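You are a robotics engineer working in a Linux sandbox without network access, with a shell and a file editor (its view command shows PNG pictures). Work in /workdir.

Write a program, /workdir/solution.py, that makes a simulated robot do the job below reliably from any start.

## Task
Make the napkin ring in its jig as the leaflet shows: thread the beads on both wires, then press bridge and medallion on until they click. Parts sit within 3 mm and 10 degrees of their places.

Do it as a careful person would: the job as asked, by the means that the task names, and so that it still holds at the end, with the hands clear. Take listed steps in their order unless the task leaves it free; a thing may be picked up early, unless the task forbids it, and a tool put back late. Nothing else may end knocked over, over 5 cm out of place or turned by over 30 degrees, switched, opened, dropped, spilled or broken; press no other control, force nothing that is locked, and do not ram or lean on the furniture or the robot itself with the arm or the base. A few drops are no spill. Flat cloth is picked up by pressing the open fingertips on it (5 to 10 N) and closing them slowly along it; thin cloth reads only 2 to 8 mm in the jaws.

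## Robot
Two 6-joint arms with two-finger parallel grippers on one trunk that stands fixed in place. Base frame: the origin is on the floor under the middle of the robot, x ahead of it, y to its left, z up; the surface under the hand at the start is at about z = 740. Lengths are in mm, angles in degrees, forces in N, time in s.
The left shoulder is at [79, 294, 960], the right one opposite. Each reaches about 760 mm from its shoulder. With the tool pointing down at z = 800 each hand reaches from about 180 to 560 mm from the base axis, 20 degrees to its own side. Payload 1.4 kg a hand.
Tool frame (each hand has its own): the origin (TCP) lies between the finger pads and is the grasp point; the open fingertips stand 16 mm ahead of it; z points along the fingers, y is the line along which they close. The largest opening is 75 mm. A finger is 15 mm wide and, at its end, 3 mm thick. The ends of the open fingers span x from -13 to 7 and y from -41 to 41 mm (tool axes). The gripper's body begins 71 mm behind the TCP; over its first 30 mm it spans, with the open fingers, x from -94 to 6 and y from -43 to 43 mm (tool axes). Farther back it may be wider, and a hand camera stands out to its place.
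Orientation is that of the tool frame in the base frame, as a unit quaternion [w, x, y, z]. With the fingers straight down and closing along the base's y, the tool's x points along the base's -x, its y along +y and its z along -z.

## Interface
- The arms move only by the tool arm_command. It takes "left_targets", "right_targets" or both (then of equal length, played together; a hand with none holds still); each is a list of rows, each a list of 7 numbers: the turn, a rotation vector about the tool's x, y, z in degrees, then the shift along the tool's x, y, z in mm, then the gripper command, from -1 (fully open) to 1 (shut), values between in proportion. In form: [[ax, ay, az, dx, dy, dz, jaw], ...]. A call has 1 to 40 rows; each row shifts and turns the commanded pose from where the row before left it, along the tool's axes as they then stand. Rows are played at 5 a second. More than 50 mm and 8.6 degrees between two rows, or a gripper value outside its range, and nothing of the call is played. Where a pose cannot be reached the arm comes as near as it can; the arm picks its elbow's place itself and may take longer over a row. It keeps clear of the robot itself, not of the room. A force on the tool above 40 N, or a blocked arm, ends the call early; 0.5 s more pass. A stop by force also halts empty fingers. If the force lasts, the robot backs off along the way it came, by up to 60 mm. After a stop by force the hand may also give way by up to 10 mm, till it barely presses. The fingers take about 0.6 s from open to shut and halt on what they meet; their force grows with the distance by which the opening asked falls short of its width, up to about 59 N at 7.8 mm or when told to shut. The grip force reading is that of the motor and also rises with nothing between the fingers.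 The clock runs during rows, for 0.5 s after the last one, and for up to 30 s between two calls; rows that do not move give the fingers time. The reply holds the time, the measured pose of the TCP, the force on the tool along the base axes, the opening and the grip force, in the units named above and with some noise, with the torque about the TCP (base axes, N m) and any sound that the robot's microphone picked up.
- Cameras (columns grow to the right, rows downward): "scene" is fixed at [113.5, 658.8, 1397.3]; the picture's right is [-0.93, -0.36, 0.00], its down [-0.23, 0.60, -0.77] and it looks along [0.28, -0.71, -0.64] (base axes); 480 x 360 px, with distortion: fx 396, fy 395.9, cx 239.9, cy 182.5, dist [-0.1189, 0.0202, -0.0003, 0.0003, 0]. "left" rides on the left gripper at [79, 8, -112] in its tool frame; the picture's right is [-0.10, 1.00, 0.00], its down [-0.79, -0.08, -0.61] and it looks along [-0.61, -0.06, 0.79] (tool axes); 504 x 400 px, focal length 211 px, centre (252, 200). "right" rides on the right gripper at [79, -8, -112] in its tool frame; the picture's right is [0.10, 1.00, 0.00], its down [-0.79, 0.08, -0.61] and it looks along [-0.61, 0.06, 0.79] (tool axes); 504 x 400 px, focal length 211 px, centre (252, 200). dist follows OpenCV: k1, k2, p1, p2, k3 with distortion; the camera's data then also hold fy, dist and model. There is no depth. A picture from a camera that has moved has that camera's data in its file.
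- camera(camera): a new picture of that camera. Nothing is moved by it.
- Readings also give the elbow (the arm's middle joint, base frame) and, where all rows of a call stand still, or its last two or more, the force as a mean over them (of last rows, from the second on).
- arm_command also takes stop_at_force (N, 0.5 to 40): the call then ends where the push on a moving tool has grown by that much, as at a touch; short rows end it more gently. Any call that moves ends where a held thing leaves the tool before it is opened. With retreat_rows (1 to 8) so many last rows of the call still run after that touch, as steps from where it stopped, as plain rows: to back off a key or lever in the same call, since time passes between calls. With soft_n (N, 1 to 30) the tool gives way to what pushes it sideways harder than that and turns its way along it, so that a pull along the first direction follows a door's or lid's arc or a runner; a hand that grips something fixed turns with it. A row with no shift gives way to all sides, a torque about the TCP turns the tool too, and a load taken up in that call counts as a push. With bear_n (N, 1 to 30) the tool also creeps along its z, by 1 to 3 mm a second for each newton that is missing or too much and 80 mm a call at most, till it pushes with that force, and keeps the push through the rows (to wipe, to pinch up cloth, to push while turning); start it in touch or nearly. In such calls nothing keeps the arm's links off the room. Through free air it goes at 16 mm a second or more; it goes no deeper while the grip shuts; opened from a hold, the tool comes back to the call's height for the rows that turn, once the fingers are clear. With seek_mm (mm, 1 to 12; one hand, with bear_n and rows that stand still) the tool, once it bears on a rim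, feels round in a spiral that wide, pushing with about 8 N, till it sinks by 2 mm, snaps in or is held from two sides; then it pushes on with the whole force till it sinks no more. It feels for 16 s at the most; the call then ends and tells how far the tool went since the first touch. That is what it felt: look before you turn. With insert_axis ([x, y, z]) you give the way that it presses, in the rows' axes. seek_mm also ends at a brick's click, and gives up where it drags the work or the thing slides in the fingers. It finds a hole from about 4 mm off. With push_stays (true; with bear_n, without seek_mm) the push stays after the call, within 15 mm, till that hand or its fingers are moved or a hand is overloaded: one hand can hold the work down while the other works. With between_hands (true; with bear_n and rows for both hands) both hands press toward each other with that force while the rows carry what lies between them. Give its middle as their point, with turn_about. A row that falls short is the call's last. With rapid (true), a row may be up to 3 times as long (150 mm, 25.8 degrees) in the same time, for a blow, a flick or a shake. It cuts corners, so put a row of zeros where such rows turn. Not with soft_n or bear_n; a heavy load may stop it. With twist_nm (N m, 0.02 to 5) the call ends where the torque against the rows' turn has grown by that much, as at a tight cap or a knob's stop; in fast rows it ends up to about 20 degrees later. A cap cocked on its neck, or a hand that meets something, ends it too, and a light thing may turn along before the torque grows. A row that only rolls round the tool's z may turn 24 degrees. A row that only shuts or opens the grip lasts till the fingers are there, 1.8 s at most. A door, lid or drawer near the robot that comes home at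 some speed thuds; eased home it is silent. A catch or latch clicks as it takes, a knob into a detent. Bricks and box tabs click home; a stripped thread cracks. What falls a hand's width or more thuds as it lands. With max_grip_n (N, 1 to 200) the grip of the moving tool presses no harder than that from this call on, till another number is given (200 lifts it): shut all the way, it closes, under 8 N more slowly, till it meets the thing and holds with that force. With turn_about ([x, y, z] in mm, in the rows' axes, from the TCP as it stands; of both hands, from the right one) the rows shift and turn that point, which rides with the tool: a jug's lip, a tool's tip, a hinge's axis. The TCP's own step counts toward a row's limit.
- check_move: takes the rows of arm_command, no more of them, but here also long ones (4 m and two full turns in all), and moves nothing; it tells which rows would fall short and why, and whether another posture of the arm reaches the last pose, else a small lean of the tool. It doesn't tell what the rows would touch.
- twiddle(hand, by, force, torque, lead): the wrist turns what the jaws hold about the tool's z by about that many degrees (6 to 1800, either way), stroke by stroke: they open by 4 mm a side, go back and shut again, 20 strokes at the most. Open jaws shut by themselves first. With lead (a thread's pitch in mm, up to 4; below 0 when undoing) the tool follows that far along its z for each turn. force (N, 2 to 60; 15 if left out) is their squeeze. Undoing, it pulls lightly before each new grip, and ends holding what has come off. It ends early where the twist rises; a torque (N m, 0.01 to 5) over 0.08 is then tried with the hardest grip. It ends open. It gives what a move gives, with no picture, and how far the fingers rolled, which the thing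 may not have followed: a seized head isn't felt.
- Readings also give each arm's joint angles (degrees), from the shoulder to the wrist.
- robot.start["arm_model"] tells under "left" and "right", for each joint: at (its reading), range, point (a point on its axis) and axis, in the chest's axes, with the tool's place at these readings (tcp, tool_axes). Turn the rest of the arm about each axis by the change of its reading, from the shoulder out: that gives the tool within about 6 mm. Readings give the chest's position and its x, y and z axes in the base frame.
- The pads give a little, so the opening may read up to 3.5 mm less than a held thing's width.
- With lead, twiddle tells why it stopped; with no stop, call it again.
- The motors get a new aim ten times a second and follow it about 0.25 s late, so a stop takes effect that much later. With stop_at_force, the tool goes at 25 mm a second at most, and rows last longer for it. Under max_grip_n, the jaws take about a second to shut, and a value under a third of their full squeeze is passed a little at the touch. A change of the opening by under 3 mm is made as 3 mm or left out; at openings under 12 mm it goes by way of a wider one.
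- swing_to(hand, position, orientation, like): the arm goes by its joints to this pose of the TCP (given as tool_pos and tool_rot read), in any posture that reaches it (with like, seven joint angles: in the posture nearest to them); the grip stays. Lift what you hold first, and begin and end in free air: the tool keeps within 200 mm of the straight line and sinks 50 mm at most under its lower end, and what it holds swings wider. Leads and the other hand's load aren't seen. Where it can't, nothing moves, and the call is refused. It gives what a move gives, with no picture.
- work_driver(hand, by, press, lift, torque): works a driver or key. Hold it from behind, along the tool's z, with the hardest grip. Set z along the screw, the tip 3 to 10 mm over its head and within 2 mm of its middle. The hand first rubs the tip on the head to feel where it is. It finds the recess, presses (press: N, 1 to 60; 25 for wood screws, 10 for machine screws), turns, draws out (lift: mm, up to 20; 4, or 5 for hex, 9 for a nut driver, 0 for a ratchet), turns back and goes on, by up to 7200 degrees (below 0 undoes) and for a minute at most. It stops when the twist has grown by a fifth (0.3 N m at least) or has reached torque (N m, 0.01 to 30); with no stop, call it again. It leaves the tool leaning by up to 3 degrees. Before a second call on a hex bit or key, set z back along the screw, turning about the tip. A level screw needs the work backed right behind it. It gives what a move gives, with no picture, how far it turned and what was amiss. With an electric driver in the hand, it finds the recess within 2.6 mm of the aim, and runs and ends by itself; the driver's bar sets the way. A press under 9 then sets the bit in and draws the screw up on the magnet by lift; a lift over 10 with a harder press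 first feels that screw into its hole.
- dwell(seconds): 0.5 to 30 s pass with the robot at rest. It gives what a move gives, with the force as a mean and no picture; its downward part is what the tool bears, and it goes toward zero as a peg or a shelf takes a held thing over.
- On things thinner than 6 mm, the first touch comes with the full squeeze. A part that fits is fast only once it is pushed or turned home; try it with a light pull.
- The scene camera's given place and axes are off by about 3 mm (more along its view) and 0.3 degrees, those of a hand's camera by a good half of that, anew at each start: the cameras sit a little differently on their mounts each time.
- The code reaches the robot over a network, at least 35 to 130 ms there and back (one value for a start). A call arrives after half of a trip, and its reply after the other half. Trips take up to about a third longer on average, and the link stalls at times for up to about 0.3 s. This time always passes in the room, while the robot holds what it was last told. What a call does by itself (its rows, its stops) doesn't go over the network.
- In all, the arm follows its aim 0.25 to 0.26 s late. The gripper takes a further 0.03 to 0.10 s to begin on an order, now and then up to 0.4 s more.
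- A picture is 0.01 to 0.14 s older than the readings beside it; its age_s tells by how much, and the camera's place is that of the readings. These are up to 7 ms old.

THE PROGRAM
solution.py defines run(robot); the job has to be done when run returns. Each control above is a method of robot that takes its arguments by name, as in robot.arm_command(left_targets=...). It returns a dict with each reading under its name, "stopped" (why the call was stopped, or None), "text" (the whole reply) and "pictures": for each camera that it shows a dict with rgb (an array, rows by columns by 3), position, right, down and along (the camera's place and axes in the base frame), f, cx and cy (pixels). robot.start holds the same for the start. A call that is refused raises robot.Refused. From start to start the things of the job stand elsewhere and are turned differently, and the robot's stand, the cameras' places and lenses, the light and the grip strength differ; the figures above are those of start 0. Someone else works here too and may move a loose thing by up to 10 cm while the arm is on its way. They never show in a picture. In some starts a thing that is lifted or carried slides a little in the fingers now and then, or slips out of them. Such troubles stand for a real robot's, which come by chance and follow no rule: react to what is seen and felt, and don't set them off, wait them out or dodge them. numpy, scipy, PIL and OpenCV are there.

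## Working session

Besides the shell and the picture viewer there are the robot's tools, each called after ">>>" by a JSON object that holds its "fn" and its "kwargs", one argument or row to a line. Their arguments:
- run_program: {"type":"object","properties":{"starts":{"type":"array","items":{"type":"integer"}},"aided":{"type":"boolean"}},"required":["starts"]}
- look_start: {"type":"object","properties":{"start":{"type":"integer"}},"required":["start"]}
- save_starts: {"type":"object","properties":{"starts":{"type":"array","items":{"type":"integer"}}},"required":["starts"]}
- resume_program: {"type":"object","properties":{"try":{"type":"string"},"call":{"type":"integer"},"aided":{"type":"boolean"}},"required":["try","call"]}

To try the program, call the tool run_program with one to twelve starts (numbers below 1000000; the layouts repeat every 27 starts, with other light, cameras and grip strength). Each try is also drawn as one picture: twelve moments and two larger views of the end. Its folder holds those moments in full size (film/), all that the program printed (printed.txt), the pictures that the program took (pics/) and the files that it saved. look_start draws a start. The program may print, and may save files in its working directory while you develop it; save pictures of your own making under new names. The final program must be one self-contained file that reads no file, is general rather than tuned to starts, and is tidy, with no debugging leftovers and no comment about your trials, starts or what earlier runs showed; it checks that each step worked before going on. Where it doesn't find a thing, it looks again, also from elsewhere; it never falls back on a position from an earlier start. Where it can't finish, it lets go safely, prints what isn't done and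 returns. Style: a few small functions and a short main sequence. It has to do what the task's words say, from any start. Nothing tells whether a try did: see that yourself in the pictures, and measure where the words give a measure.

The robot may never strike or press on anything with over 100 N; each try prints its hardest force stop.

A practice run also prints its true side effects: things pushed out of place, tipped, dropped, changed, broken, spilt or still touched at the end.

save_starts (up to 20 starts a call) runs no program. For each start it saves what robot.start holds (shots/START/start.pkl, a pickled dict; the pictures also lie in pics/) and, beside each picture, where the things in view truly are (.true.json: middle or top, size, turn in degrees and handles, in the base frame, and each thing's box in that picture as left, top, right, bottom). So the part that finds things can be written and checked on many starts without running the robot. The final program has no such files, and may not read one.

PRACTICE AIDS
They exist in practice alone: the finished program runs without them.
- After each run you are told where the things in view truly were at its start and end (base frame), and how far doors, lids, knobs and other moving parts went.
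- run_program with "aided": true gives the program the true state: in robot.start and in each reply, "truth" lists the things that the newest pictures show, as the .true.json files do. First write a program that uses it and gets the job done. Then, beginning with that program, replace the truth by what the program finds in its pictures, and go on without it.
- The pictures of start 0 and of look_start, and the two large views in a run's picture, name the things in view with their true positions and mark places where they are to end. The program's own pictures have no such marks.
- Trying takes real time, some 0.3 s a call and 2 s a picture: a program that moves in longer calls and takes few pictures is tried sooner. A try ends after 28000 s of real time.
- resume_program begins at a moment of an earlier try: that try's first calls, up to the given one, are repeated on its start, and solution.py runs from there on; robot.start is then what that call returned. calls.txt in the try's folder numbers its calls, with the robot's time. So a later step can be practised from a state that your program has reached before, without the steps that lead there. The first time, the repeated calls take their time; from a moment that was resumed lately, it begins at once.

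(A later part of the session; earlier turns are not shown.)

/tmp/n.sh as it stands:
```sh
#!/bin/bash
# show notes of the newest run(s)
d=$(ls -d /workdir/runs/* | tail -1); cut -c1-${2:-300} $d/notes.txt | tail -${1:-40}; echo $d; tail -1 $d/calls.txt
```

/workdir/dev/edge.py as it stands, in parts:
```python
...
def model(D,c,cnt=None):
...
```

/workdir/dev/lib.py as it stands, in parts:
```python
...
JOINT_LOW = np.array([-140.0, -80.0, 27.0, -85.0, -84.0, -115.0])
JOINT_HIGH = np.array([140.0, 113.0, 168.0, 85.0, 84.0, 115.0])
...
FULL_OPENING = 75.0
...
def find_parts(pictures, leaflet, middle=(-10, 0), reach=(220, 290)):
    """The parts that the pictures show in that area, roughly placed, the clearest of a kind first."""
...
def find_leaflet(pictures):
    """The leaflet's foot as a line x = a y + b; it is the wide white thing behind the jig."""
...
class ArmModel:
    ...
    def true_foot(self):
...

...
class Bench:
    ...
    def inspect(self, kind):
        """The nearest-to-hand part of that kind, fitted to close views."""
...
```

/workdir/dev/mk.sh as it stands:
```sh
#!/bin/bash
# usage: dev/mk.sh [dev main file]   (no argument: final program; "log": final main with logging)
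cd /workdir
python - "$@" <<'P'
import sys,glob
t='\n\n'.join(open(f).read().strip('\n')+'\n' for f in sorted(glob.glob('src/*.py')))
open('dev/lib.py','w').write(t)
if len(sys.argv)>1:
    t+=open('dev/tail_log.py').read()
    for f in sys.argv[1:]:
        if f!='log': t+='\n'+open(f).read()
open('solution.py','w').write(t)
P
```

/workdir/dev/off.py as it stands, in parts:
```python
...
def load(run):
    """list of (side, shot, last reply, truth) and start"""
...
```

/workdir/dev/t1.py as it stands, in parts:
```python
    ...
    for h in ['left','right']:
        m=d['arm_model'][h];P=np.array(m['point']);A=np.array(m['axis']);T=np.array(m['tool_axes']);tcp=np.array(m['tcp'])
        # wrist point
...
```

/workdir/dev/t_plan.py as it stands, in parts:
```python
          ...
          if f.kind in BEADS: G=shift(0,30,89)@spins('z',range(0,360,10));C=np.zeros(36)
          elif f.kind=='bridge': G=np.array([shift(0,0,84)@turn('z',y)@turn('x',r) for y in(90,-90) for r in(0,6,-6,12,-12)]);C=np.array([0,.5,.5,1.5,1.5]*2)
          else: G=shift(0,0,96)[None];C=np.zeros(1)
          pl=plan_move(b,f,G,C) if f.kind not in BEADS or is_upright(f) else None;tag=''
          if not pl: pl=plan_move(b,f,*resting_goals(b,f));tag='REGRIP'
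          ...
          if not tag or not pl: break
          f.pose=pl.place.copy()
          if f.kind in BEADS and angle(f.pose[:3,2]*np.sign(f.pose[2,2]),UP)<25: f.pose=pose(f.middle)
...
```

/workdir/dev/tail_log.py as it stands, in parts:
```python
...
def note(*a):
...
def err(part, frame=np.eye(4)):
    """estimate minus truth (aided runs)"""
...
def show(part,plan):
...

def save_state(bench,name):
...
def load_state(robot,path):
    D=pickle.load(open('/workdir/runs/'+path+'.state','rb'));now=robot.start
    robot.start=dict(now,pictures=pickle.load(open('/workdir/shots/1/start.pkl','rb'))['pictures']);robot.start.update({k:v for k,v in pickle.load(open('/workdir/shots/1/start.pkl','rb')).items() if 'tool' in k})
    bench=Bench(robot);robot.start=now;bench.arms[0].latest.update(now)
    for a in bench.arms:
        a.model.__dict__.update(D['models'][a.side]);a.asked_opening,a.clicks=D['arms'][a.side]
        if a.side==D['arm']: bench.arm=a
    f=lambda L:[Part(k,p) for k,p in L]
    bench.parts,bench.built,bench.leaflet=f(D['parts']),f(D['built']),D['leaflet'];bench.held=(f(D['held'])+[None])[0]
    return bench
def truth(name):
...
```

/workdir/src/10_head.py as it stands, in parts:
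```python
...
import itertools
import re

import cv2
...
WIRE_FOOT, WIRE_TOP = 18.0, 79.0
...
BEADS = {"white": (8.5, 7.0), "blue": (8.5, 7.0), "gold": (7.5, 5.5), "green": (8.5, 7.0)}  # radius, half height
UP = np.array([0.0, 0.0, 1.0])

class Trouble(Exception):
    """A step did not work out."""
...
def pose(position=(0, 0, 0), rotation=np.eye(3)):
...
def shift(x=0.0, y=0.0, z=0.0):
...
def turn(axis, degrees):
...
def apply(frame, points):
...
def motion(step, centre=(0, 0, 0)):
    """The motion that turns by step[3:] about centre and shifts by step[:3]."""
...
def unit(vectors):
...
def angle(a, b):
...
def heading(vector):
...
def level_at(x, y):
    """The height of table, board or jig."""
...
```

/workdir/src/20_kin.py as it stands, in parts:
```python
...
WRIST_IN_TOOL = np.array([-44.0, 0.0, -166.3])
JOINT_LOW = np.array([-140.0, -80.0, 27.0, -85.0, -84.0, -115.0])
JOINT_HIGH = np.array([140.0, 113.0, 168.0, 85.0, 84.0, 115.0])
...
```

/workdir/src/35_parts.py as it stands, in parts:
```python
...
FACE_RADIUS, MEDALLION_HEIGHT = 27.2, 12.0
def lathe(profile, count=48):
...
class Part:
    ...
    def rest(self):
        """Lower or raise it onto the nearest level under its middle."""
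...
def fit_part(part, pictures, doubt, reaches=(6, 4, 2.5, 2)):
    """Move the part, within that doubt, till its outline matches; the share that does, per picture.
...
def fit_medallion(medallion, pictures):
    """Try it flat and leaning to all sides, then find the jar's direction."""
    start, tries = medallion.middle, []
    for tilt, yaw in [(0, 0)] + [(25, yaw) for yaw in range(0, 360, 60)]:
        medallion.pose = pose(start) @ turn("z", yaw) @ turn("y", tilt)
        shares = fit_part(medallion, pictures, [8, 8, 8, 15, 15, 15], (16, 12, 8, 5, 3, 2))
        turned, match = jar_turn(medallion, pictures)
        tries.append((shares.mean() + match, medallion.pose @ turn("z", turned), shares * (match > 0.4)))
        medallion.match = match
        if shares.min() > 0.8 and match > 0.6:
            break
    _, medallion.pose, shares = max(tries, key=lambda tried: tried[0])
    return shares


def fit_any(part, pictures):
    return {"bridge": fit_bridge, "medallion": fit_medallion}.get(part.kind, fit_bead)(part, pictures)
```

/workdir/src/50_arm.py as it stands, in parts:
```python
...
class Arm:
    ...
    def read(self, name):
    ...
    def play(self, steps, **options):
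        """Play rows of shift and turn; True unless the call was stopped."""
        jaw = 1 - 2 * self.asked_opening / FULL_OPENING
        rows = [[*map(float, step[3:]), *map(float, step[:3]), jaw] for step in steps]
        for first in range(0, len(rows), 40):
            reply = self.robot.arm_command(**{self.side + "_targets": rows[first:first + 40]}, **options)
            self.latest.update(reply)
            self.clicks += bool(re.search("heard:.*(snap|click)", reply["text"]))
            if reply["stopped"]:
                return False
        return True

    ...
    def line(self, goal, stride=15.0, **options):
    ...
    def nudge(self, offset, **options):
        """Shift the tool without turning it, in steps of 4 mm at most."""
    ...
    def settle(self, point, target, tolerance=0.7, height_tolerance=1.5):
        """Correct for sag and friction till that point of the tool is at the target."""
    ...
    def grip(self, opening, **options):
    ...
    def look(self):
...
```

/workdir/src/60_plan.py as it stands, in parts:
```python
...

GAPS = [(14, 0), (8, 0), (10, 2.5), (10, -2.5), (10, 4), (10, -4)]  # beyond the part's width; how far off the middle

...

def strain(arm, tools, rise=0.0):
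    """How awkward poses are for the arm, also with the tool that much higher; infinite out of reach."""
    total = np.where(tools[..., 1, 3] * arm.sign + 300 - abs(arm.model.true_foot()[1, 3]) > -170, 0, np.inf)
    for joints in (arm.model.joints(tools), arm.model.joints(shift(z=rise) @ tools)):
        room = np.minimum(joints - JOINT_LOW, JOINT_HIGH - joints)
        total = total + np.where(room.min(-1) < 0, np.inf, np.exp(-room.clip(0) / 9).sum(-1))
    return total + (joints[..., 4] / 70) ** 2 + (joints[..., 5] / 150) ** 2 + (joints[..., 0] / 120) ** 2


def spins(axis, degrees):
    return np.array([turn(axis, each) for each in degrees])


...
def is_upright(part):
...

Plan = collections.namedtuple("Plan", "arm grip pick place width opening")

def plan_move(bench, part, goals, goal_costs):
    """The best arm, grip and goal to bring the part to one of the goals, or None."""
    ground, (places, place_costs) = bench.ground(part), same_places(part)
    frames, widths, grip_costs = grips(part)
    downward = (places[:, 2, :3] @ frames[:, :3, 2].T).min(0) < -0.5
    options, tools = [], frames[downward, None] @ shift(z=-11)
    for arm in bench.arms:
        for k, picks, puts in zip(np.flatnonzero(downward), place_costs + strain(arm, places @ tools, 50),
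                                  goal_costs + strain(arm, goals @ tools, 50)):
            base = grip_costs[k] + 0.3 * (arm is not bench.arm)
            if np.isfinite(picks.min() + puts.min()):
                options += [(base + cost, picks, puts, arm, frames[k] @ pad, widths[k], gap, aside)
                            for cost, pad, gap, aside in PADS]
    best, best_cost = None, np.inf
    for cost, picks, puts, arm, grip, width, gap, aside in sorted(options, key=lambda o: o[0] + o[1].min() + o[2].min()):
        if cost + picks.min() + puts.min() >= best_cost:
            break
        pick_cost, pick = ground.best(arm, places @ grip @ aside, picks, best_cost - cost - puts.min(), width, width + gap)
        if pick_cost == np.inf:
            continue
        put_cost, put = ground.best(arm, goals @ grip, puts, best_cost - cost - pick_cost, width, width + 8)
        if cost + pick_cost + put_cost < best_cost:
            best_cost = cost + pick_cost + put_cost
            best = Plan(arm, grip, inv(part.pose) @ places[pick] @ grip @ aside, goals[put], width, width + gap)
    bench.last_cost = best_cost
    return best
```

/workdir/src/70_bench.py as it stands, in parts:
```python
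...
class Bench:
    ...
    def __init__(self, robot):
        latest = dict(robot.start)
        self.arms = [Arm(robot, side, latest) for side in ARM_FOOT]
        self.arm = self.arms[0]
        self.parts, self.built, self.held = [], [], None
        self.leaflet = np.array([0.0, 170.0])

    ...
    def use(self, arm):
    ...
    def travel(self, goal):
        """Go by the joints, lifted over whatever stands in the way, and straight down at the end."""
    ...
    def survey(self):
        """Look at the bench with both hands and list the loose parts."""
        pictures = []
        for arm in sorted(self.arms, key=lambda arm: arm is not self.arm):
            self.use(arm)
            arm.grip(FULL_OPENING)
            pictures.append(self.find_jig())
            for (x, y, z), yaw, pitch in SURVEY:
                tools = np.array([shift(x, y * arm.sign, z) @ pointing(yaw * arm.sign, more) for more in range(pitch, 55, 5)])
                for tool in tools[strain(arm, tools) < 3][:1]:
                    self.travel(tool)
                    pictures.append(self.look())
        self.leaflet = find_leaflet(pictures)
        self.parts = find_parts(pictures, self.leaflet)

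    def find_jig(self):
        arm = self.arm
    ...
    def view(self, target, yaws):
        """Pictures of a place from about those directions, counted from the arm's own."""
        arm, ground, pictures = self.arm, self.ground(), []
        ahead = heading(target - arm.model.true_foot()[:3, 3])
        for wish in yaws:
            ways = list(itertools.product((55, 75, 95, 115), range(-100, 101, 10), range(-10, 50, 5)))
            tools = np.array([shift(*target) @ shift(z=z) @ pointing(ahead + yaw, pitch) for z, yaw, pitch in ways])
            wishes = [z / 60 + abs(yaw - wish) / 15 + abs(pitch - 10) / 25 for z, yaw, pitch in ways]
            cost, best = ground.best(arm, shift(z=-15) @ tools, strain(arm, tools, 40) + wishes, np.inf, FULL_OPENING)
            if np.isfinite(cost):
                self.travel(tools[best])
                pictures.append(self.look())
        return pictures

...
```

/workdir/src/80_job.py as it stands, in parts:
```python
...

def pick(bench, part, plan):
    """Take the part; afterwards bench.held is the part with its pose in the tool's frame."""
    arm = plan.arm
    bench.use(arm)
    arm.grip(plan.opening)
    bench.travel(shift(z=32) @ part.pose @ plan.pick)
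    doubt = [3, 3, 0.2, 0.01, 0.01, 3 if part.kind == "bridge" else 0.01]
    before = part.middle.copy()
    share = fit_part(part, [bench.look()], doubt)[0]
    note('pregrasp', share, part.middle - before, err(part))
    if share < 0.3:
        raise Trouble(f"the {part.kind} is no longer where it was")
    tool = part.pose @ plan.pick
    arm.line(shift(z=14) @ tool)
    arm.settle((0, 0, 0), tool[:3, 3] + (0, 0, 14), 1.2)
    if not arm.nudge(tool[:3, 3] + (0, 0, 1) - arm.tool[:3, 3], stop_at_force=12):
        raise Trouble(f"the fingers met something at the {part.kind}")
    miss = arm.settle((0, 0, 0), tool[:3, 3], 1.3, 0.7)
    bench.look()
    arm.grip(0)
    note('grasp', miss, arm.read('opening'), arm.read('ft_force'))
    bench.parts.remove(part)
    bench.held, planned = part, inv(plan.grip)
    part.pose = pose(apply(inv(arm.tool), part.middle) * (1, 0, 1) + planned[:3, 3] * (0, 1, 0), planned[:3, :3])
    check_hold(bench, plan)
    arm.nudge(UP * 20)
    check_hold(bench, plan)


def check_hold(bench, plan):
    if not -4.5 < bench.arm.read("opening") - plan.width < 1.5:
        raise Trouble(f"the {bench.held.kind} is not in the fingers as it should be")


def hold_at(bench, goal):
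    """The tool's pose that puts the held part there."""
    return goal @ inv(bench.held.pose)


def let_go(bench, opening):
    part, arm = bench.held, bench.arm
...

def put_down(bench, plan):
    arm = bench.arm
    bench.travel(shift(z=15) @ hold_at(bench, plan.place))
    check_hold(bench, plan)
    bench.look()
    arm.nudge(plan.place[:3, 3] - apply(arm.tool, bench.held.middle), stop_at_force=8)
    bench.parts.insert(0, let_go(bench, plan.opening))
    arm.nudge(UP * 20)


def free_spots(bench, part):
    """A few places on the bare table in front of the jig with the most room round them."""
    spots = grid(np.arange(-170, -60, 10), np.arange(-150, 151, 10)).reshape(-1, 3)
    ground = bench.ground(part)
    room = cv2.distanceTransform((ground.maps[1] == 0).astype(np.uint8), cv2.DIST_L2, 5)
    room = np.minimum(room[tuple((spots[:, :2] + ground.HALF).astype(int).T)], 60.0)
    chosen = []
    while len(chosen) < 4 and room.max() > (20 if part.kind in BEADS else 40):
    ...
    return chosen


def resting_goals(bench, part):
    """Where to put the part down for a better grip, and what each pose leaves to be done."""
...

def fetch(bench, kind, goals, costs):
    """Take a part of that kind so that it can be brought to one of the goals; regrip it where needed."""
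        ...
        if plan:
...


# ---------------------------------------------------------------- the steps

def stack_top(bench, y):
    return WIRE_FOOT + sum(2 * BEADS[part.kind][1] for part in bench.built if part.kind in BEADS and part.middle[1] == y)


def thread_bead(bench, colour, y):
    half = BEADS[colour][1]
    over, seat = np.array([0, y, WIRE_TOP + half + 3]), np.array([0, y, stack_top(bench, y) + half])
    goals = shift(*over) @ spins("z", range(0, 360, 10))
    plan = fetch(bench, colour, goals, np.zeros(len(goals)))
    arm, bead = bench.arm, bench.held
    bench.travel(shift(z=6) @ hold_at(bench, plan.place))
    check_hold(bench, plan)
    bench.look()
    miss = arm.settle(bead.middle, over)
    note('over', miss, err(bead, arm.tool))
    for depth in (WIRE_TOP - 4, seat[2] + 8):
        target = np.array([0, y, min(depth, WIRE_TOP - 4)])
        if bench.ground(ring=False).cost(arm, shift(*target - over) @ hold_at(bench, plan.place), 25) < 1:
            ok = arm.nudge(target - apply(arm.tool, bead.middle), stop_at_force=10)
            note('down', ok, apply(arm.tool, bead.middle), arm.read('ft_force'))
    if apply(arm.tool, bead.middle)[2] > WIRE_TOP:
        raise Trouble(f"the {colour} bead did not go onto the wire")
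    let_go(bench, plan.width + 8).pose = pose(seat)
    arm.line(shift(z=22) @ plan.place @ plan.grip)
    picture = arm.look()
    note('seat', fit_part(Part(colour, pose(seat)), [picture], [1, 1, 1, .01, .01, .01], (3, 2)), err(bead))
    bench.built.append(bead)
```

```bash
cd /workdir
python - <<'E'
import pickle
S=pickle.load(open('shots/1/start.pkl','rb'));print([j['range'] for j in S['arm_model']['left']['joints']] if 'joints' in S['arm_model']['left'] else S['arm_model']['left'])
s=open('src/50_arm.py').read()
s=s.replace('''self.clicks += bool(re.search("heard:.*(snap|click)", reply["text"]))''','''self.clicks += any(sound in str(reply.get("heard")) for sound in ("snap", "click"))''')
open('src/50_arm.py','w').write(s)
s=open('src/10_head.py').read()
s=s.replace("import re\n","")
s=s.replace('UP = np.array','BRIDGE_SEAT, MEDALLION_SEAT = 76.7, 93.2  # heights of the bridge\'s middle and the medallion\'s face when home\nUP = np.array')
open('src/10_head.py','w').write(s)
s=open('src/35_parts.py').read()
s=s.replace('''    _, medallion.pose, shares = max(tries, key=lambda tried: tried[0])
    return shares
''','''    _, medallion.pose, shares = max(tries, key=lambda tried: tried[0])
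    if angle(medallion.pose[:3, 2], UP) < 4:
        medallion.pose = pose(medallion.middle) @ turn("z", heading(medallion.pose[:, 0]))
        if medallion.middle[2] < level_at(*medallion.middle[:2]) + MEDALLION_HEIGHT + 2.5:
            medallion.rest()
        fit_part(medallion, pictures, [2, 2, 0.3, 0.01, 0.01, 0.01], (3, 2))
    return shares
''')
open('src/35_parts.py','w').write(s)
s=open('src/60_plan.py').read()
a=s.index("def strain");b=s.index("def spins")
s=s[:a]+'''def strain(arm, tools):
    """How awkward poses are for the arm, also above and behind them; infinite out of reach."""
    total = np.where(tools[..., 1, 3] * arm.sign + 300 - abs(arm.model.true_foot()[1, 3]) > -170, 0, np.inf)
    for nearby in (shift(z=50) @ tools, tools @ shift(z=-BACK_OFF), tools):
        joints = arm.model.joints(nearby)
        room = np.minimum(joints - JOINT_LOW, JOINT_HIGH - joints)
        total = total + np.where(room.min(-1) < 0, np.inf, 0.7 * np.exp(-room.clip(0) / 9).sum(-1))
    return total + (joints[..., 4] / 70) ** 2 + (joints[..., 5] / 150) ** 2 + (joints[..., 0] / 120) ** 2


'''+s[b:]
s=s.replace("places @ tools, 50)","places @ tools)").replace("goals @ tools, 50)","goals @ tools)")
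s=s.replace("GAPS = [","BACK_OFF, RELEASE_GAP = 20.0, 12.0\nGAPS = [").replace("width, width + 8)","width, width + RELEASE_GAP)")
open('src/60_plan.py','w').write(s)
s=open('src/70_bench.py').read()
s=s.replace("strain(arm, tools, 40)","strain(arm, tools)")
s=s.replace("self.parts, self.built, self.held = [], [], None","self.parts, self.built = [], []\n        self.held = self.taken_at = None")
s=s.replace("""        self.leaflet = find_leaflet(pictures)
        self.parts = find_parts(pictures, self.leaflet)
""","""        self.leaflet = find_leaflet(pictures)
        self.parts = find_parts(pictures, self.leaflet)
        note('parts', [(p.kind, p.middle.round()) for p in self.parts], self.leaflet)
""")
open('src/70_bench.py','w').write(s)

s=open('src/80_job.py').read()
a=s.index("def pick(");b=s.index("def free_spots");c=s.index("# ---------------------------------------------------------------- the steps")
s=s[:a]+'''def pick(bench, part, plan):
    """Take the part; afterwards bench.held is the part with its pose in the tool's frame."""
    arm = plan.arm
    bench.use(arm)
    arm.grip(plan.opening)
    bench.travel(shift(z=32) @ part.pose @ plan.pick)
    doubt = [3, 3, 0.1, 0.01, 0.01, 3 if part.kind == "bridge" else 0.01]
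    before = part.middle.copy()
    share = fit_part(part, [bench.look()], doubt)[0]
    note('pregrasp', round(share, 2), part.middle - before, err(part))
    if share < 0.3:
        raise Trouble(f"the {part.kind} is no longer where it was")
    tool = part.pose @ plan.pick
    arm.line(shift(z=14) @ tool)
    arm.settle((0, 0, 0), tool[:3, 3] + 14 * UP, 1.0)
    if not lower(arm, (0, 0, 0), tool[:3, 3], 5):
        raise Trouble(f"the fingers met something at the {part.kind}")
    miss = arm.settle((0, 0, 0), tool[:3, 3], 1.3, 0.7)
    bench.look()
    arm.grip(0)
    note('grasp', miss, arm.read('opening'), arm.read('ft_force'))
    bench.parts.remove(part)
    bench.held, bench.taken_at, planned = part, arm.tool, inv(plan.grip)
    part.pose = pose(apply(inv(arm.tool), part.middle) * (1, 0, 1) + planned[:3, 3] * (0, 1, 0), planned[:3, :3])
    check_hold(bench, plan)
    arm.nudge(UP * 20)
    check_hold(bench, plan)


def lower(arm, point, target, stride):
    """Lower that point of the tool to the target, keeping it over it; False if it stays behind."""
    lag = 0.0
    while lag < 6:
        miss = target - apply(arm.tool, point)
        if miss[2] > -0.8:
            return True
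        drop = min(stride, -miss[2] + 0.5)
        if not arm.nudge(miss * (0.6, 0.6, 0) - drop * UP, stop_at_force=14):
            return False
        lag = max(lag + drop - ((target - apply(arm.tool, point))[2] - miss[2]), 0)
    return False


def check_hold(bench, plan):
    if not -4.5 < bench.arm.read("opening") - plan.width < 1.5:
        raise Trouble(f"the {bench.held.kind} is not in the fingers as it should be")


def hold_at(bench, goal):
    """The tool's pose that puts the held part there."""
    return goal @ inv(bench.held.pose)


def let_go(bench):
    """Open, and draw the fingers straight back till they are clear of the part."""
    part, arm, start = bench.held, bench.arm, bench.arm.tool
    part.pose, bench.held = start @ part.pose, None
    arm.grip(min(arm.read("opening") + RELEASE_GAP + 2, FULL_OPENING))
    for tilt in (0, 0, 4, 8, 12):
        sideways = unit(np.cross(UP, start[:3, 2]))
        goal = motion(np.r_[0, 0, 0, tilt * sideways], start[:3, 3]) @ start @ shift(z=-BACK_OFF)
        arm.line(goal, 7)
        if apply(inv(start), arm.tool[:3, 3])[2] < 4 - BACK_OFF:
            break
    note('backed', apply(inv(start), arm.tool[:3, 3]))
    return part


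def put_down(bench, tool):
    bench.travel(shift(z=15) @ tool)
    bench.look()
    lower(bench.arm, (0, 0, 0), tool[:3, 3], 5)
    bench.parts.insert(0, let_go(bench))


'''+s[b:c]+'''# ---------------------------------------------------------------- the steps

TRIES_ROUND = np.r_[[(0, 0, 0)], lathe([(1.8, 0)], 6), apply(turn("z", 20), lathe([(3.5, 0)], 9))]


def bring_over(bench, plan, height):
    """Carry the held part to that height over its goal."""
    arm, goal = bench.arm, shift(z=height) @ plan.place
    bench.travel(shift(z=6) @ hold_at(bench, goal))
    check_hold(bench, plan)
    bench.look()
    note('over', round(arm.model.share, 2), err(bench.held, arm.tool))
    arm.line(hold_at(bench, goal))


def slip_on(bench, plan, touch, inside):
    """Lower the held part from over the height where it first touches till it is inside; else try beside."""
    arm, middle = bench.arm, bench.held.middle
    for offset in TRIES_ROUND:
        aim = plan.place[:3, 3] * (1, 1, 0) + offset
        arm.settle(middle, aim + (touch + 3) * UP)
        ok = lower(arm, middle, aim + inside * UP, 3)
        note('slip', ok, offset, apply(arm.tool, middle), arm.read('ft_force'))
        check_hold(bench, plan)
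        if ok:
            return
        arm.nudge(8 * UP)
        bench.look()
    raise Trouble(f"the {bench.held.kind} did not go on")


def thread_bead(bench, colour, y):
    half = BEADS[colour][1]
    seat = WIRE_FOOT + half + sum(2 * BEADS[bead.kind][1] for bead in bench.built if bead.middle[1] == y)
    release = max(seat + 8, WIRE_TOP - 15)
    goals = shift(0, y, WIRE_TOP + half) @ spins("z", range(0, 360, 10))
    plan = fetch(bench, colour, goals, np.zeros(len(goals)))
    bring_over(bench, plan, 3)
    slip_on(bench, plan, WIRE_TOP + half, WIRE_TOP - 3)
    lower(bench.arm, bench.held.middle, np.array([0, y, seat + 8]), 25)
    bead = let_go(bench)
    bead.pose = shift(0, y, seat)
    picture = bench.arm.look()
    note('seat', fit_part(Part(colour, shift(0, y, seat)), [picture], [1, 1, 1, .01, .01, .01], (3, 2)), err(bead))
    bench.built.append(bead)


def press_home(bench, plan):
    """Press the held part down, harder and harder, till it clicks."""
    arm, clicks = bench.arm, bench.arm.clicks
    for force in (8, 12, 16, 20, 25, 30):
        axes = arm.tool[:3, :3]
        back = (plan.place[:3, 3] - apply(arm.tool, bench.held.middle)) * (1, 1, 0) @ axes
        arm.play([np.r_[back / 10, 0, 0, 0]] * 10, bear_n=force, insert_axis=[float(v) for v in -UP @ axes])
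        note('press', force, apply(arm.tool, bench.held.middle), arm.read('ft_force'), arm.read('opening'))
        if arm.clicks > clicks:
            return True
    return False


def press_on(bench, kind, goals, costs, touch, inside):
    plan = fetch(bench, kind, goals, costs)
    arm, seat = bench.arm, plan.place[2, 3]
    bring_over(bench, plan, touch + 3)
    save_state(bench, kind + '_over')
    slip_on(bench, plan, seat + touch, seat + inside)
    if not press_home(bench, plan):
        raise Trouble(f"the {kind} did not click")
    bench.look()
    note('home', apply(arm.tool, bench.held.middle), err(bench.held, arm.tool))
    arm.settle(bench.held.middle, plan.place[:3, 3] - UP, 1.2)
    part = let_go(bench)
    part.pose = pose(plan.place[:3, 3]) @ turn("z", heading(plan.place[:, 0]))
    bench.built.append(part)


def fit_bridge_on(bench):
    rolls = np.array([0, 6, -6, 12, -12])
    goals = np.concatenate([shift(z=BRIDGE_SEAT) @ turn("z", yaw) @ spins("x", rolls) for yaw in (90, -90)])
    press_on(bench, "bridge", goals, np.tile((rolls / 8) ** 2, 2), 7.3, 3.5)


def fit_medallion_on(bench):
    press_on(bench, "medallion", shift(z=MEDALLION_SEAT)[None], np.zeros(1), 6.5, 3.5)
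'''
s=s.replace("        put_down(bench, plan)\n","        put_down(bench, hold_at(bench, plan.place))\n")
open('src/80_job.py','w').write(s)
E
sed -i 's/shift(0,0,84)@turn/shift(0,0,76.7)@turn/; s/C=np.array(\[0,.5,.5,1.5,1.5\]\*2)/C=np.array([0,.56,.56,2.25,2.25]*2)/; s/G=shift(0,0,96)/G=shift(0,0,93.2)/' dev/t_plan.py
cat > dev/x3.py <<'E'
def extra(arm): return [l for l in arm.latest['text'].split('\n') if not l.startswith(('left_','right_','chest','time','left joints','right joints'))]
def main(robot):
    bench=load_state(robot,'012_start1/beads')
    fit_bridge_on(bench)
    bench.look();note(truth('bridge'),truth('frame'));save_state(bench,'bridge')
    plan=fetch(bench,'medallion',shift(0,0,93)[None],np.zeros(1))
    arm,part=bench.arm,bench.held
    def st(*a):
        e=extra(arm);robot.camera(camera='scene');note(*a,apply(arm.tool,part.middle),arm.read('ft_force'),arm.read('opening'),truth('bridge'),truth('jar'),truth('frame'),e)
    bring_over(bench,plan,10);st()
    save_state(bench,'over')
    for k in range(6):
        miss=(plan.place[:3,3]-apply(arm.tool,part.middle))*(.5,.5,0)
        ok=arm.nudge(miss-UP*2.5,stop_at_force=15);st(ok)
    bench.look()
    press_home(bench,plan);st()
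    bench.look();save_state(bench,'pressed')
E
dev/mk.sh dev/x3.py;  python dev/t_plan.py bridge 2>&1 | sed 's/pick z.*| put//' | cut -c1-160
```

```text
{'at': [40.18, 9.37, 0.0, 86.0, 84.51, 89.69, 40.0], 'range': [[-148.0, 173.0], [-88.0, 118.0], [0.0, 0.0], [2.0, 175.0], [-88.0, 88.0], [2.0, 178.0], [-118.0, 118.0]], 'point': [[60.0, 300.0, -40.9], [75.3, 287.1, 0.0], [75.3, 287.1, 0.0], [108.1, 259.4, 260.5], [298.8, 98.4, 297.3], [329.1, 72.8, 223.4], [298.8, 98.1, 188.0]], 'axis': [[0.0, 0.0, -1.0], [0.6452, 0.764, 0.0], [0.0, 0.0, 0.0], [0.6452, 0.764, 0.0], [0.6452, 0.764, 0.0], [0.764, -0.6452, 0.0021], [0.0019, 0.0055, 1.0]], 'slides': [False, False, False, False, False, False, False], 'tcp': [254.6, 97.5, 57.1], 'tool_axes': [[-1.0, 0.0032, 0.0018], [0.0032, 1.0, -0.0055], [-0.0019, -0.0055, -1.0]]}
0 bridge [-66 -65   6] 0s c3.3  g14 right w15.5 pad[-3.5 3.2 11.2]  [0. 0. 77.] z[0.99 0. -0.1 ] y[-0.1 0. -0.99] q[59 65 99 -62 58 -80]
1 bridge [-100   83    6] 0s c7.3  g8 left w9.0 pad[-10.5 -0. 12.3]  [0. 0. 77.] z[0.99 -0.09 -0.1 ] y[0.1 -0. 0.99] q[-43 61 117 -81 -38 85]
2 bridge [97 -9  6] 1s c1.2 REGRIP g14 right w15.5 pad[2.5 3.2 12. ]  [-170. 30. 7.] z[0.41 0.41 -0.82] y[-0.71 0.71 0. ] q[43 31 128 -14 -1 -2]
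2 bridge [-170   30    6] 0s c2.7  g14 left w15.5 pad[-3.5 -3.2 11.2]  [0. 0. 77.] z[1. -0. 0.] y[-0. 0. 1.] q[-54 74 87 -71 -54 90]
3 bridge [-153  -29    6] 0s c2.8  g14 right w15.5 pad[-1. 3.2 11.2]  [0. 0. 77.] z[1. 0.09 -0. ] y[-0. 0. -1.] q[61 75 86 -70 56 -90]
4 bridge [-130   86    6] 0s c4.9  g14 left w15.5 pad[1. -3.2 11.2]  [0. 0. 77.] z[0.98 -0. -0.21] y[0.21 -0. 0.98] q[-45 51 132 -76 -44 78]
5 bridge [-186  130    6] 0s c3.6  g14 left w15.5 pad[-1. 3.2 11.2]  [0. 0. 77.] z[0.99 0.09 -0.1 ] y[-0.1 0. -0.99] q[-54 60 116 -74 -58 -99]
6 bridge [101  64   6] 0s c17.0  g10 left w9.0 pad[-10.3 -0. 15.7]  [0. 0. 77.] z[0.96 -0.17 -0.2 ] y[0.21 -0. 0.98] q[-35 53 131 -80 -25 82]
7 bridge [ 140 -149    6] 1s c4.7 REGRIP g14 right w15.5 pad[2.5 -3.2 12.7]  [-170. 30. 7.] z[0.38 0.66 -0.64] y[-0.87 0.5 0. ] q[61 42 120 -31 1 1]
7 bridge [-170   30    6] 0s c4.3  g14 right w15.5 pad[-1. -3.2 12. ]  [0. 0. 77.] z[0.98 -0.17 0. ] y[-0. 0. 1.] q[59 71 97 -78 69 90]
8 bridge [ 111 -202    6] 0s c3.8  g14 right w15.5 pad[2.5 3.2 12. ]  [0. 0. 77.] z[0.93 0.34 -0.1 ] y[-0.1 0. -0.99] q[55 61 114 -78 35 -84]
9 bridge [88 54  6] 0s c9.4  g8 left w9.0 pad[-10.5 -0. 13.4]  [0. 0. 77.] z[0.99 -0. -0.1 ] y[0.1 -0. 0.99] q[-58 65 101 -64 -58 80]
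10 bridge [71 18  6] 0s c5.3  g14 left w15.5 pad[2.5 3.2 12. ]  [0. 0. 77.] z[0.93 0.34 -0.1 ] y[-0.1 0. -0.99] q[-49 56 128 -78 -68 -102]
11 bridge [  16 -121   16] 0s c3.2  g14 right w15.5 pad[-1. 3.2 11.2]  [0. 0. 77.] z[0.99 0.09 -0.1 ] y[-0.1 0. -0.99] q[54 61 115 -76 49 -83]
12 bridge [-165   79    6] 0s c2.9  g14 left w15.5 pad[-1. 3.2 11.2]  [0. 0. 77.] z[0.99 0.09 -0.1 ] y[-0.1 0. -0.99] q[-34 61 115 -78 -38 -94]
13 bridge [-119 -185    5] 0s c1.9  g14 right w9.0 pad[2.5 0. 12.7]  [0. 0. 77.] z[0. 0.34 -0.94] y[-1. 0. 0.] q[29 49 69 52 -17 -59]
14 bridge [-104 -130    6] 0s c6.5  g14 right w9.0 pad[-10.5 0. 13.8]  [0. 0. 77.] z[0.99 0.09 -0.1 ] y[-0.1 0. -0.99] q[58 64 105 -69 52 -82]
15 bridge [-171  121    6] 0s c3.3  g14 left w15.5 pad[-3.5 -3.2 11.2]  [0. 0. 77.] z[0.99 -0. -0.1 ] y[0.1 -0. 0.99] q[-51 59 122 -81 -50 83]
16 bridge [  -3 -176   16] 0s c2.8  g14 right w15.5 pad[1. 3.2 12. ]  [0. 0. 77.] z[0.96 0.26 -0.1 ] y[-0.1 0. -0.99] q[51 65 102 -69 36 -84]
17 bridge [-121 -174    6] 0s c2.9  g14 right w15.5 pad[-1. 3.2 11.2]  [0. 0. 77.] z[1. 0.09 -0. ] y[-0. 0. -1.] q[61 75 86 -70 56 -90]
18 bridge [-153  118    6] 0s c2.6  g14 left w15.5 pad[-1. -3.2 11.2]  [0. 0. 77.] z[0.99 -0.09 -0.1 ] y[0.1 -0. 0.99] q[-58 64 103 -67 -53 82]
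19 bridge [ 116 -134    6] 0s c5.9  g14 right w15.5 pad[2.5 3.3 12.7]  [0. 0. 77.] z[0.75 0.64 -0.16] y[-0.21 0. -0.98] q[42 57 115 -74 1 -82]
20 bridge [   4 -115   16] 0s c3.2  g14 right w15.5 pad[-1. 3.2 11.2]  [0. 0. 77.] z[0.99 0.09 -0.1 ] y[-0.1 0. -0.99] q[54 61 115 -76 49 -83]
21 bridge [ 78 -66   6] 0s c5.6  g14 right w15.5 pad[2.5 -3.2 12. ]  [0. 0. 77.] z[0.93 -0.34 -0.1 ] y[0.1 -0. 0.99] q[54 57 118 -65 73 107]
22 bridge [-190   53    6] 0s c3.5  g14 left w15.5 pad[-3.5 3.2 11.2]  [0. 0. 77.] z[0.99 0. -0.1 ] y[-0.1 0. -0.99] q[-56 63 107 -68 -56 -99]
23 bridge [-129  141    6] 1s c12.3  g10 left w15.5 pad[-1. 3.2 13.4]  [0. 0. 77.] z[0.99 -0.09 -0.1 ] y[-0.1 0. -0.99] q[-50 59 121 -82 -45 -97]
24 bridge [-141 -171    6] 0s c4.6  g14 right w15.5 pad[-3.5 3.2 11.2]  [0. 0. 77.] z[0.98 0. -0.21] y[-0.21 0. -0.98] q[45 51 132 -77 44 -78]
25 bridge [-150    3    6] 0s c2.7  g14 left w15.5 pad[-3.5 -3.2 11.2]  [0. 0. 77.] z[0.99 -0. -0.1 ] y[0.1 -0. 0.99] q[-45 61 113 -76 -45 84]
26 bridge [ -72 -175   16] 1s c10.8  g14 right w9.0 pad[-11.8 -0. 15.7]  [0. 0. 77.] z[0.98 -0.17 -0.1 ] y[0.1 -0. 0.99] q[52 59 121 -77 62 100]
```

```bash
cd /workdir && python - <<'E'
s=open('src/20_kin.py').read()
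s=s.replace("27.0, -85.0, -84.0","27.0, -83.0, -84.0")
open('src/20_kin.py','w').write(s)
s=open('src/60_plan.py').read()
s=s.replace('"arm grip pick place width opening")','"cost arm grip pick place width opening", defaults=[None] * 6)')
s=s.replace("one of the goals, or None.","one of the goals; the cost is infinite if there is none.")
s=s.replace("    best, best_cost = None, np.inf\n","    best = Plan(np.inf)\n")
s=s.replace("""        if cost + pick_cost + put_cost < best_cost:
            best_cost = cost + pick_cost + put_cost
            best = Plan(arm, grip,""","""        cost += pick_cost + put_cost
        if cost < best.cost:
            best = Plan(cost, arm, grip,""").replace("    bench.last_cost = best_cost\n","").replace("best_cost","best.cost")
open('src/60_plan.py','w').write(s)
s=open('src/80_job.py').read()
a=s.index("def fetch(");b=s.index("# ---------------------------------------------------------------- the steps")
s=s[:a]+'''def choose_plan(bench, part, goals, costs, patience):
    """The plan for the part, and whether it leads to a goal rather than to a place for a new grip."""
    direct = plan_move(bench, part, goals, costs) if part.kind not in BEADS or is_upright(part) else Plan(np.inf)
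    if direct.cost > patience:
        detour = plan_move(bench, part, *resting_goals(bench, part))
        if detour.cost + patience < direct.cost:
            return detour, False
    if direct.cost == np.inf:
        raise Trouble(f"the {part.kind} cannot be reached")
    return direct, True


def fetch(bench, kind, goals, costs):
    """Take a part of that kind so that it can be brought to one of the goals; regrip it where needed."""
    for patience in (4.5, 6, 9, 12, 20):
        part = bench.inspect(kind)
        note('inspected', kind, part.middle, part.pose[:3, 2], err(part))
        plan, direct = choose_plan(bench, part, goals, costs, patience)
        note('plan' if direct else 'REGRIP', round(plan.cost, 1), show(part, plan))
        pick(bench, part, plan)
        if direct:
            return plan
        put_down(bench, hold_at(bench, plan.place))
    raise Trouble(f"no fitting grip on the {kind} was found")


'''+s[b:]
open('src/80_job.py','w').write(s)
s=open('dev/t_plan.py').read()
a=s.index("          pl=plan_move");b=s.index("          f.pose=pl.place")
s=s[:a]+'''          try: pl,direct=choose_plan(b,f,G,C,(4.5,6,9,12)[rep])
          except Trouble as e: print(s,f.kind,f.middle,e);break
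          tag='' if direct else 'REGRIP'
          if f.kind not in BEADS or tag or pl.cost>3.5: print(s,f.kind,f.middle.round().astype(int),'%.0fs c%.1f'%(time.time()-t0,pl.cost),tag,('g%d '%(pl.opening-pl.width)+show(f,pl)).replace('  ',' ').replace('  ',' ').replace('[ ','['))
          if direct: break
'''+s[b:]
open('dev/t_plan.py','w').write(s)
E
dev/mk.sh dev/x3.py;  python dev/t_plan.py bridge 2>&1 | sed 's/pick z.*| put//; s/ y\[.*\] q/ q/' | cut -c1-160
```

```text
0 bridge [-66 -65   6] 0s c3.4  g14 right w15.5 pad[-3.5 3.2 11.2]  [0. 0. 77.] z[0.99 0. -0.1 ] q[59 65 99 -62 58 -80]
1 bridge [-100   83    6] 1s c7.9  g8 left w9.0 pad[-10.5 -0. 12. ]  [0. 0. 77.] z[0.99 -0. -0.1 ] q[-45 62 114 -77 -44 84]
2 bridge [97 -9  6] 1s c1.2 REGRIP g14 right w15.5 pad[2.5 3.2 12. ]  [-170. 30. 7.] z[0.41 0.41 -0.82] q[43 31 128 -14 -1 -2]
2 bridge [-170   30    6] 0s c2.8  g14 left w15.5 pad[-1. -3.2 11.2]  [0. 0. 77.] z[0.99 -0.09 -0.1 ] q[-53 67 94 -62 -47 83]
3 bridge [-153  -29    6] 0s c2.9  g14 right w15.5 pad[-1. 3.2 11.2]  [0. 0. 77.] z[0.99 0.09 -0.1 ] q[61 69 89 -57 56 -81]
4 bridge [-130   86    6] 1s c5.1  g14 left w15.5 pad[1. -3.2 11.2]  [0. 0. 77.] z[0.98 -0. -0.21] q[-45 51 132 -76 -44 78]
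5 bridge [-186  130    6] 0s c3.8  g14 left w15.5 pad[-1. 3.2 11.2]  [0. 0. 77.] z[0.99 0.09 -0.1 ] q[-54 60 116 -74 -58 -99]
6 bridge [101  64   6] 1s c7.3 REGRIP g8 left w9.0 pad[-9.7 0. 17.8]  [-170. 30. 7.] z[0.3 -0.17 -0.94] q[-30 24 131 4 0 0]
6 bridge [-170   30    6] 0s c3.8  g14 left w15.5 pad[-3.5 -3.2 12.7]  [0. 0. 77.] z[0.99 0.09 -0.1 ] q[-41 60 119 -80 -46 84]
7 bridge [ 140 -149    6] 1s c4.7 REGRIP g14 right w15.5 pad[2.5 -3.2 12.7]  [-170. 30. 7.] z[0.38 0.66 -0.64] q[61 42 120 -31 1 1]
7 bridge [-170   30    6] 0s c4.5  g14 right w15.5 pad[-1. -3.2 11.2]  [0. 0. 77.] z[0.99 -0.09 -0.1 ] q[58 63 104 -64 62 101]
8 bridge [ 111 -202    6] 0s c4.0  g14 right w15.5 pad[2.5 3.2 12. ]  [0. 0. 77.] z[0.93 0.34 -0.1 ] q[55 61 114 -78 35 -84]
9 bridge [88 54  6] 1s c2.2 REGRIP g14 right w15.5 pad[2.5 -3.2 12. ]  [-110. -10. 7.] z[0.41 0.41 -0.82] q[37 28 133 -16 -4 -6]
9 bridge [-110  -10    6] 0s c3.2  g14 left w15.5 pad[-1. -3.2 11.2]  [0. 0. 77.] z[0.99 -0.09 -0.1 ] q[-58 64 103 -67 -53 82]
10 bridge [71 18  6] 1s c5.4  g14 left w15.5 pad[2.5 3.2 12. ]  [0. 0. 77.] z[0.93 0.34 -0.1 ] q[-49 56 128 -78 -68 -102]
11 bridge [  16 -121   16] 0s c3.4  g14 right w15.5 pad[-1. 3.2 11.2]  [0. 0. 77.] z[0.99 0.09 -0.1 ] q[54 61 115 -76 49 -83]
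12 bridge [-165   79    6] 0s c3.1  g14 left w15.5 pad[-1. 3.2 11.2]  [0. 0. 77.] z[0.99 0.09 -0.1 ] q[-34 61 115 -78 -38 -94]
13 bridge [-119 -185    5] 0s c1.9  g14 right w9.0 pad[2.5 0. 12.7]  [0. 0. 77.] z[0. 0.34 -0.94] q[29 49 69 52 -17 -59]
14 bridge [-104 -130    6] 1s c6.6  g14 right w9.0 pad[-10.5 0. 13.8]  [0. 0. 77.] z[0.99 0.09 -0.1 ] q[58 64 105 -69 52 -82]
15 bridge [-171  121    6] 0s c3.6  g14 left w15.5 pad[-3.5 -3.2 11.2]  [0. 0. 77.] z[0.99 -0. -0.1 ] q[-51 59 122 -81 -50 83]
16 bridge [  -3 -176   16] 0s c2.9  g14 right w15.5 pad[1. 3.2 12. ]  [0. 0. 77.] z[0.96 0.26 -0.1 ] q[51 65 102 -69 36 -84]
17 bridge [-121 -174    6] 0s c2.9  g14 right w15.5 pad[-1. 3.2 11.2]  [0. 0. 77.] z[0.99 0.09 -0.1 ] q[61 69 89 -57 56 -81]
18 bridge [-153  118    6] 0s c2.7  g14 left w15.5 pad[-1. -3.2 11.2]  [0. 0. 77.] z[0.99 -0.09 -0.1 ] q[-58 64 103 -67 -53 82]
19 bridge [ 116 -134    6] 1s c6.0  g14 right w15.5 pad[2.5 3.3 12.7]  [0. 0. 77.] z[0.75 0.64 -0.16] q[42 57 115 -74 1 -82]
20 bridge [   4 -115   16] 0s c3.3  g14 right w15.5 pad[-1. 3.2 11.2]  [0. 0. 77.] z[0.99 0.09 -0.1 ] q[54 61 115 -76 49 -83]
21 bridge [ 78 -66   6] 1s c1.0 REGRIP g14 left w15.5 pad[2.5 -3.2 12. ]  [-110. -40. 7.] z[0.41 -0.41 -0.82] q[-48 38 114 -7 -2 -3]
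21 bridge [-110  -40    6] 0s c3.1  g14 left w15.5 pad[-1. -3.2 11.2]  [0. 0. 77.] z[0.99 -0.09 -0.1 ] q[-54 61 115 -76 -49 83]
22 bridge [-190   53    6] 0s c3.5  g14 left w15.5 pad[-3.5 3.2 11.2]  [0. 0. 77.] z[0.99 0. -0.1 ] q[-56 63 107 -68 -56 -99]
23 bridge [-129  141    6] 2s c12.6  g10 right w15.5 pad[1. -3.2 12.7]  [0. 0. 77.] z[0.93 -0.34 -0.1 ] q[49 56 127 -78 69 102]
24 bridge [-141 -171    6] 1s c4.7  g14 right w15.5 pad[-3.5 3.2 12. ]  [0. 0. 77.] z[0.97 -0.09 -0.21] q[46 51 129 -72 50 -77]
25 bridge [-150    3    6] 0s c2.8  g14 left w15.5 pad[-3.5 -3.2 11.2]  [0. 0. 77.] z[0.99 -0. -0.1 ] q[-45 61 113 -76 -45 84]
26 bridge [ -72 -175   16] 2s c3.9 REGRIP g14 right w9.0 pad[14. -0. 12.3]  [-170. -150. 7.] z[-0.08 -0.02 -1. ] q[28 38 110 37 -1 13]
26 bridge [-170 -150    6] 0s c3.0  g14 right w15.5 pad[-3.5 3.2 11.2]  [0. 0. 77.] z[0.99 0. -0.1 ] q[55 61 111 -72 55 -82]
```

>>> {"fn": "resume_program", "kwargs": {
  "try": "012_start1",
  "call": 241,
  "aided": true
}}

```text
start 1: the program ran to its end; ended at 497 s after 112 calls; force stops 0; side effects: ring medal is still touched; picture: runs/016_start1/film.png
truly, at the start (base frame, mm): white bead middle [572.0, -111.0, 757.0], turned -135.0 degrees; white bead middle [586.0, 157.0, 757.0], turned -117.0 degrees; blue bead middle [516.0, -99.0, 757.0], turned 65.0 degrees; blue bead middle [445.0, 34.0, 747.0], turned 141.0 degrees; white bead middle [430.0, 81.0, 747.0], turned -119.0 degrees; white bead middle [600.0, 106.0, 747.0], turned 70.0 degrees; gold bead middle [349.0, -94.0, 745.0], turned -163.0 degrees; gold bead middle [608.0, -97.0, 755.0], turned 108.0 degrees; brass bridge middle [425.0, 136.0, 746.0], turned -176.0 degrees; jar medallion middle [351.0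, -35.0, 746.0], turned -167.0 degrees; brass ring frame middle [525.0, 50.0, 785.0], turned -90.0 degrees; green bead middle [477.0, 176.0, 757.0], turned 180.0 degrees; drip pan middle [598.0, -315.0, 758.0], turned 180.0 degrees; green bead middle [573.0, 224.0, 757.0], turned 180.0 degrees
truly, at the end (base frame, mm): white bead middle [539.0, 80.0, 792.0], turned -95.0 degrees; white bead middle [539.0, 19.0, 792.0], turned -134.0 degrees; blue bead middle [534.0, 20.0, 778.0], turned 83.0 degrees; blue bead middle [534.0, 79.0, 779.0], turned 154.0 degrees; white bead middle [529.0, 79.0, 766.0], turned -107.0 degrees; white bead middle [529.0, 20.0, 766.0], turned 72.0 degrees; gold bead middle [543.0, 19.0, 803.0], turned -159.0 degrees; gold bead middle [543.0, 79.0, 803.0], turned 125.0 degrees; brass bridge middle [548.0, 49.0, 817.0], turned 90.0 degrees; jar medallion middle [551.0, 49.0, 825.0], turned -88.0 degrees; brass ring frame middle [536.0, 49.0, 784.0], turned -90.0 degrees; green bead middle [477.0, 176.0, 757.0], turned 180.0 degrees; green bead middle [573.0, 224.0, 757.0], turned 180.0 degrees; leaflet middle [816.0, 101.0, 873.0], turned -77.0 degrees; drip pan middle [598.0, -315.0, 758.0], turned 180.0 degrees; drip pan middle [598.0, -400.0, 758.0], turned 180.0 degrees
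```

```bash
/tmp/n.sh 50 220
```

```text
[4/6] inspected bridge [-100.15   83.06    6.41] [-0.08  1.    0.01] ERR [-0.4  0.   0.4] tilt 90 yaw -176
[4/6] REGRIP 3.6 left w9.0 pad[-9.7  0.  16.4] pick z[ 0.33  0.04 -0.94] y[-0.08  1.    0.01] q[-29  34 114  14 -13 -30] | put [-110.   40.    7.] z[ 0.3  -0.17 -0.94] y[0.5  0.87 0.  ] q[-33  34 114   9  -3  -1]
[6/9] pregrasp 0.61 [-0.54 -0.21 -0.01] ERR [-0.9 -0.2  0.4] tilt 90 yaw -176
[12/16] grasp [ 0.52 -0.05  0.46] 9.2 [1.2, -1.3, -0.6]
[20/25] backed [ -0.1    0.17 -19.35]
[23/30] inspected bridge [-109.1    38.92    6.16] [ 0.5   0.86 -0.  ] ERR [-0.6 -0.5  0.1] tilt 90 yaw 150
[23/30] plan 4.1 left w15.5 pad[ 1.  -3.2 11.2] pick z[ 0.14 -0.09 -0.99] y[ 0.5   0.86 -0.  ] q[-32  44  95  29  -2   0] | put [ 0.  0. 77.] z[ 0.96 -0.17 -0.2 ] y[0.21 0.   0.98] q[-45  53 122 -74 -35  81]
[25/33] pregrasp 0.54 [-0.11  0.87 -0.01] ERR [-0.7  0.4  0.1] tilt 90 yaw 150
[31/40] grasp [-0.62 -0.39 -0.47] 15.0 [-1.2, 0.1, 1.2]
[33/43] over 0.69 ERR [-1.3  0.6 -1. ] tilt 13 yaw 89
[34/44] STATE bridge_over
[39/49] slip True [0. 0. 0.] [ 0.65 -0.07 80.94] [-1.7, 0.6, 1.2]
[40/50] press 8 [ 4.07 -1.14 75.35] [0.8, 0.8, 6.3] 15.0
[41/51] press 12 [ 2.48 -1.32 72.73] [-0.2, 2.0, 11.6] 15.0
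[42/52] press 16 [ 0.34 -1.6  70.06] [-1.2, 2.5, 16.7] 15.0
[43/53] arm_command STOP None ['heard: snap']
[43/53] press 20 [-0.87  0.72 66.05] [-1.6, 1.1, 23.1] 15.0
[43/54] home [-1.72 -0.2  66.38] ERR [ -4.6  -0.1 -10.6] tilt 2 yaw 91
[53/64] backed [  0.05  -7.31 -19.26]
[53/65] [([513.0, 50.0, 820.0], 90.0, 10)] [([519.0, 50.0, 785.0], -90.0, 10)]
[53/65] STATE bridge
[58/72] inspected medallion [-174.3   -84.83   12.23] [-0.  0.  1.] ERR [-0.3  0.2  0.2] tilt 0 yaw -167
[58/72] plan 0.9 left w56.0 pad[-0.3 -0.   8. ] pick z[ 0.03 -0.5  -0.87] y[1.   0.06 0.  ] q[-47  39 108   7  17  37] | put [ 0.  0. 93.] z[ 0.49 -0.09 -0.87] y[0.17 0.98 0.  ] q[-32  43  80  26 -13 -18]
[62/77] pregrasp 0.83 [ 0.28 -0.16 -0.01] ERR [-0.   0.   0.2] tilt 0 yaw -167
[70/86] grasp [0.03 0.04 0.33] 54.4 [0.6, -0.2, -0.2]
[72/89] over 0.89 ERR [-1.1 -0.1 -0.3] tilt 1 yaw -91
[73/91] [ -0.11   0.41 103.79] [-4.5, 2.4, 0.9] 54.4 [([525.0, 50.0, 820.0], 90.0, 0)] [([526.0, 51.0, 839.0], -91.0, 0)] [([525.0, 50.0, 785.0], -90.0, 0)] []
[73/91] STATE over
[74/93] True [  0.59   0.78 101.19] [-2.2, 1.6, 0.2] 54.4 [([525.0, 50.0, 820.0], 90.0, 0)] [([527.0, 51.0, 836.0], -91.0, 0)] [([525.0, 50.0, 785.0], -90.0, 0)] []
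[75/95] True [ 0.61  0.01 99.48] [-0.2, 0.1, 1.5] 54.4 [([525.0, 50.0, 820.0], 90.0, 0)] [([527.0, 50.0, 834.0], -91.0, 0)] [([525.0, 50.0, 785.0], -90.0, 0)] []
[76/97] True [ 0.55  0.08 96.45] [0.6, 0.0, 1.1] 54.4 [([527.0, 50.0, 820.0], 90.0, 2)] [([527.0, 50.0, 831.0], -91.0, 1)] [([526.0, 50.0, 785.0], -90.0, 2)] []
[77/99] True [ 0.96  0.18 95.15] [0.5, -0.2, 2.7] 54.4 [([527.0, 50.0, 820.0], 90.0, 1)] [([527.0, 50.0, 830.0], -91.0, 1)] [([526.0, 50.0, 785.0], -90.0, 2)] []
[78/101] True [ 1.37 -0.68 94.28] [0.3, -1.1, 4.6] 54.4 [([528.0, 50.0, 820.0], 90.0, 2)] [([528.0, 50.0, 830.0], -90.0, 1)] [([526.0, 50.0, 785.0], -90.0, 2)] []
[79/102] arm_command STOP None ['heard: snap']
[79/103] True [ 2.26 -0.02 93.31] [-4.7, 2.3, 6.2] 54.4 [([529.0, 50.0, 820.0], 90.0, 3)] [([529.0, 50.0, 829.0], -90.0, 1)] [([527.0, 50.0, 785.0], -90.0, 3)] ['heard: snap']
[80/105] press 8 [ 2.58  0.17 93.9 ] [-0.6, 1.0, 9.2] 54.4
[81/106] press 12 [ 1.73 -1.09 92.6 ] [-0.9, 0.9, 13.3] 54.4
[82/107] press 16 [ 2.04 -0.38 92.02] [-1.8, 0.9, 16.3] 54.4
[83/108] press 20 [ 1.59 -0.89 91.13] [-3.4, 3.0, 20.3] 54.4
[84/109] press 25 [ 3.05 -0.28 89.81] [-5.5, 3.6, 23.3] 54.4
[85/110] press 30 [20.5  -2.81 82.43] [-5.4, 6.1, 25.9] 54.4
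[85/111] [20.5  -2.81 82.43] [-5.4, 6.1, 25.9] 54.4 [([548.0, 49.0, 817.0], 90.0, 20)] [([550.0, 49.0, 825.0], -88.0, 17)] [([536.0, 49.0, 784.0], -90.0, 20)] []
[85/112] STATE pressed
/workdir/runs/016_start1
353 496.7 s camera
```

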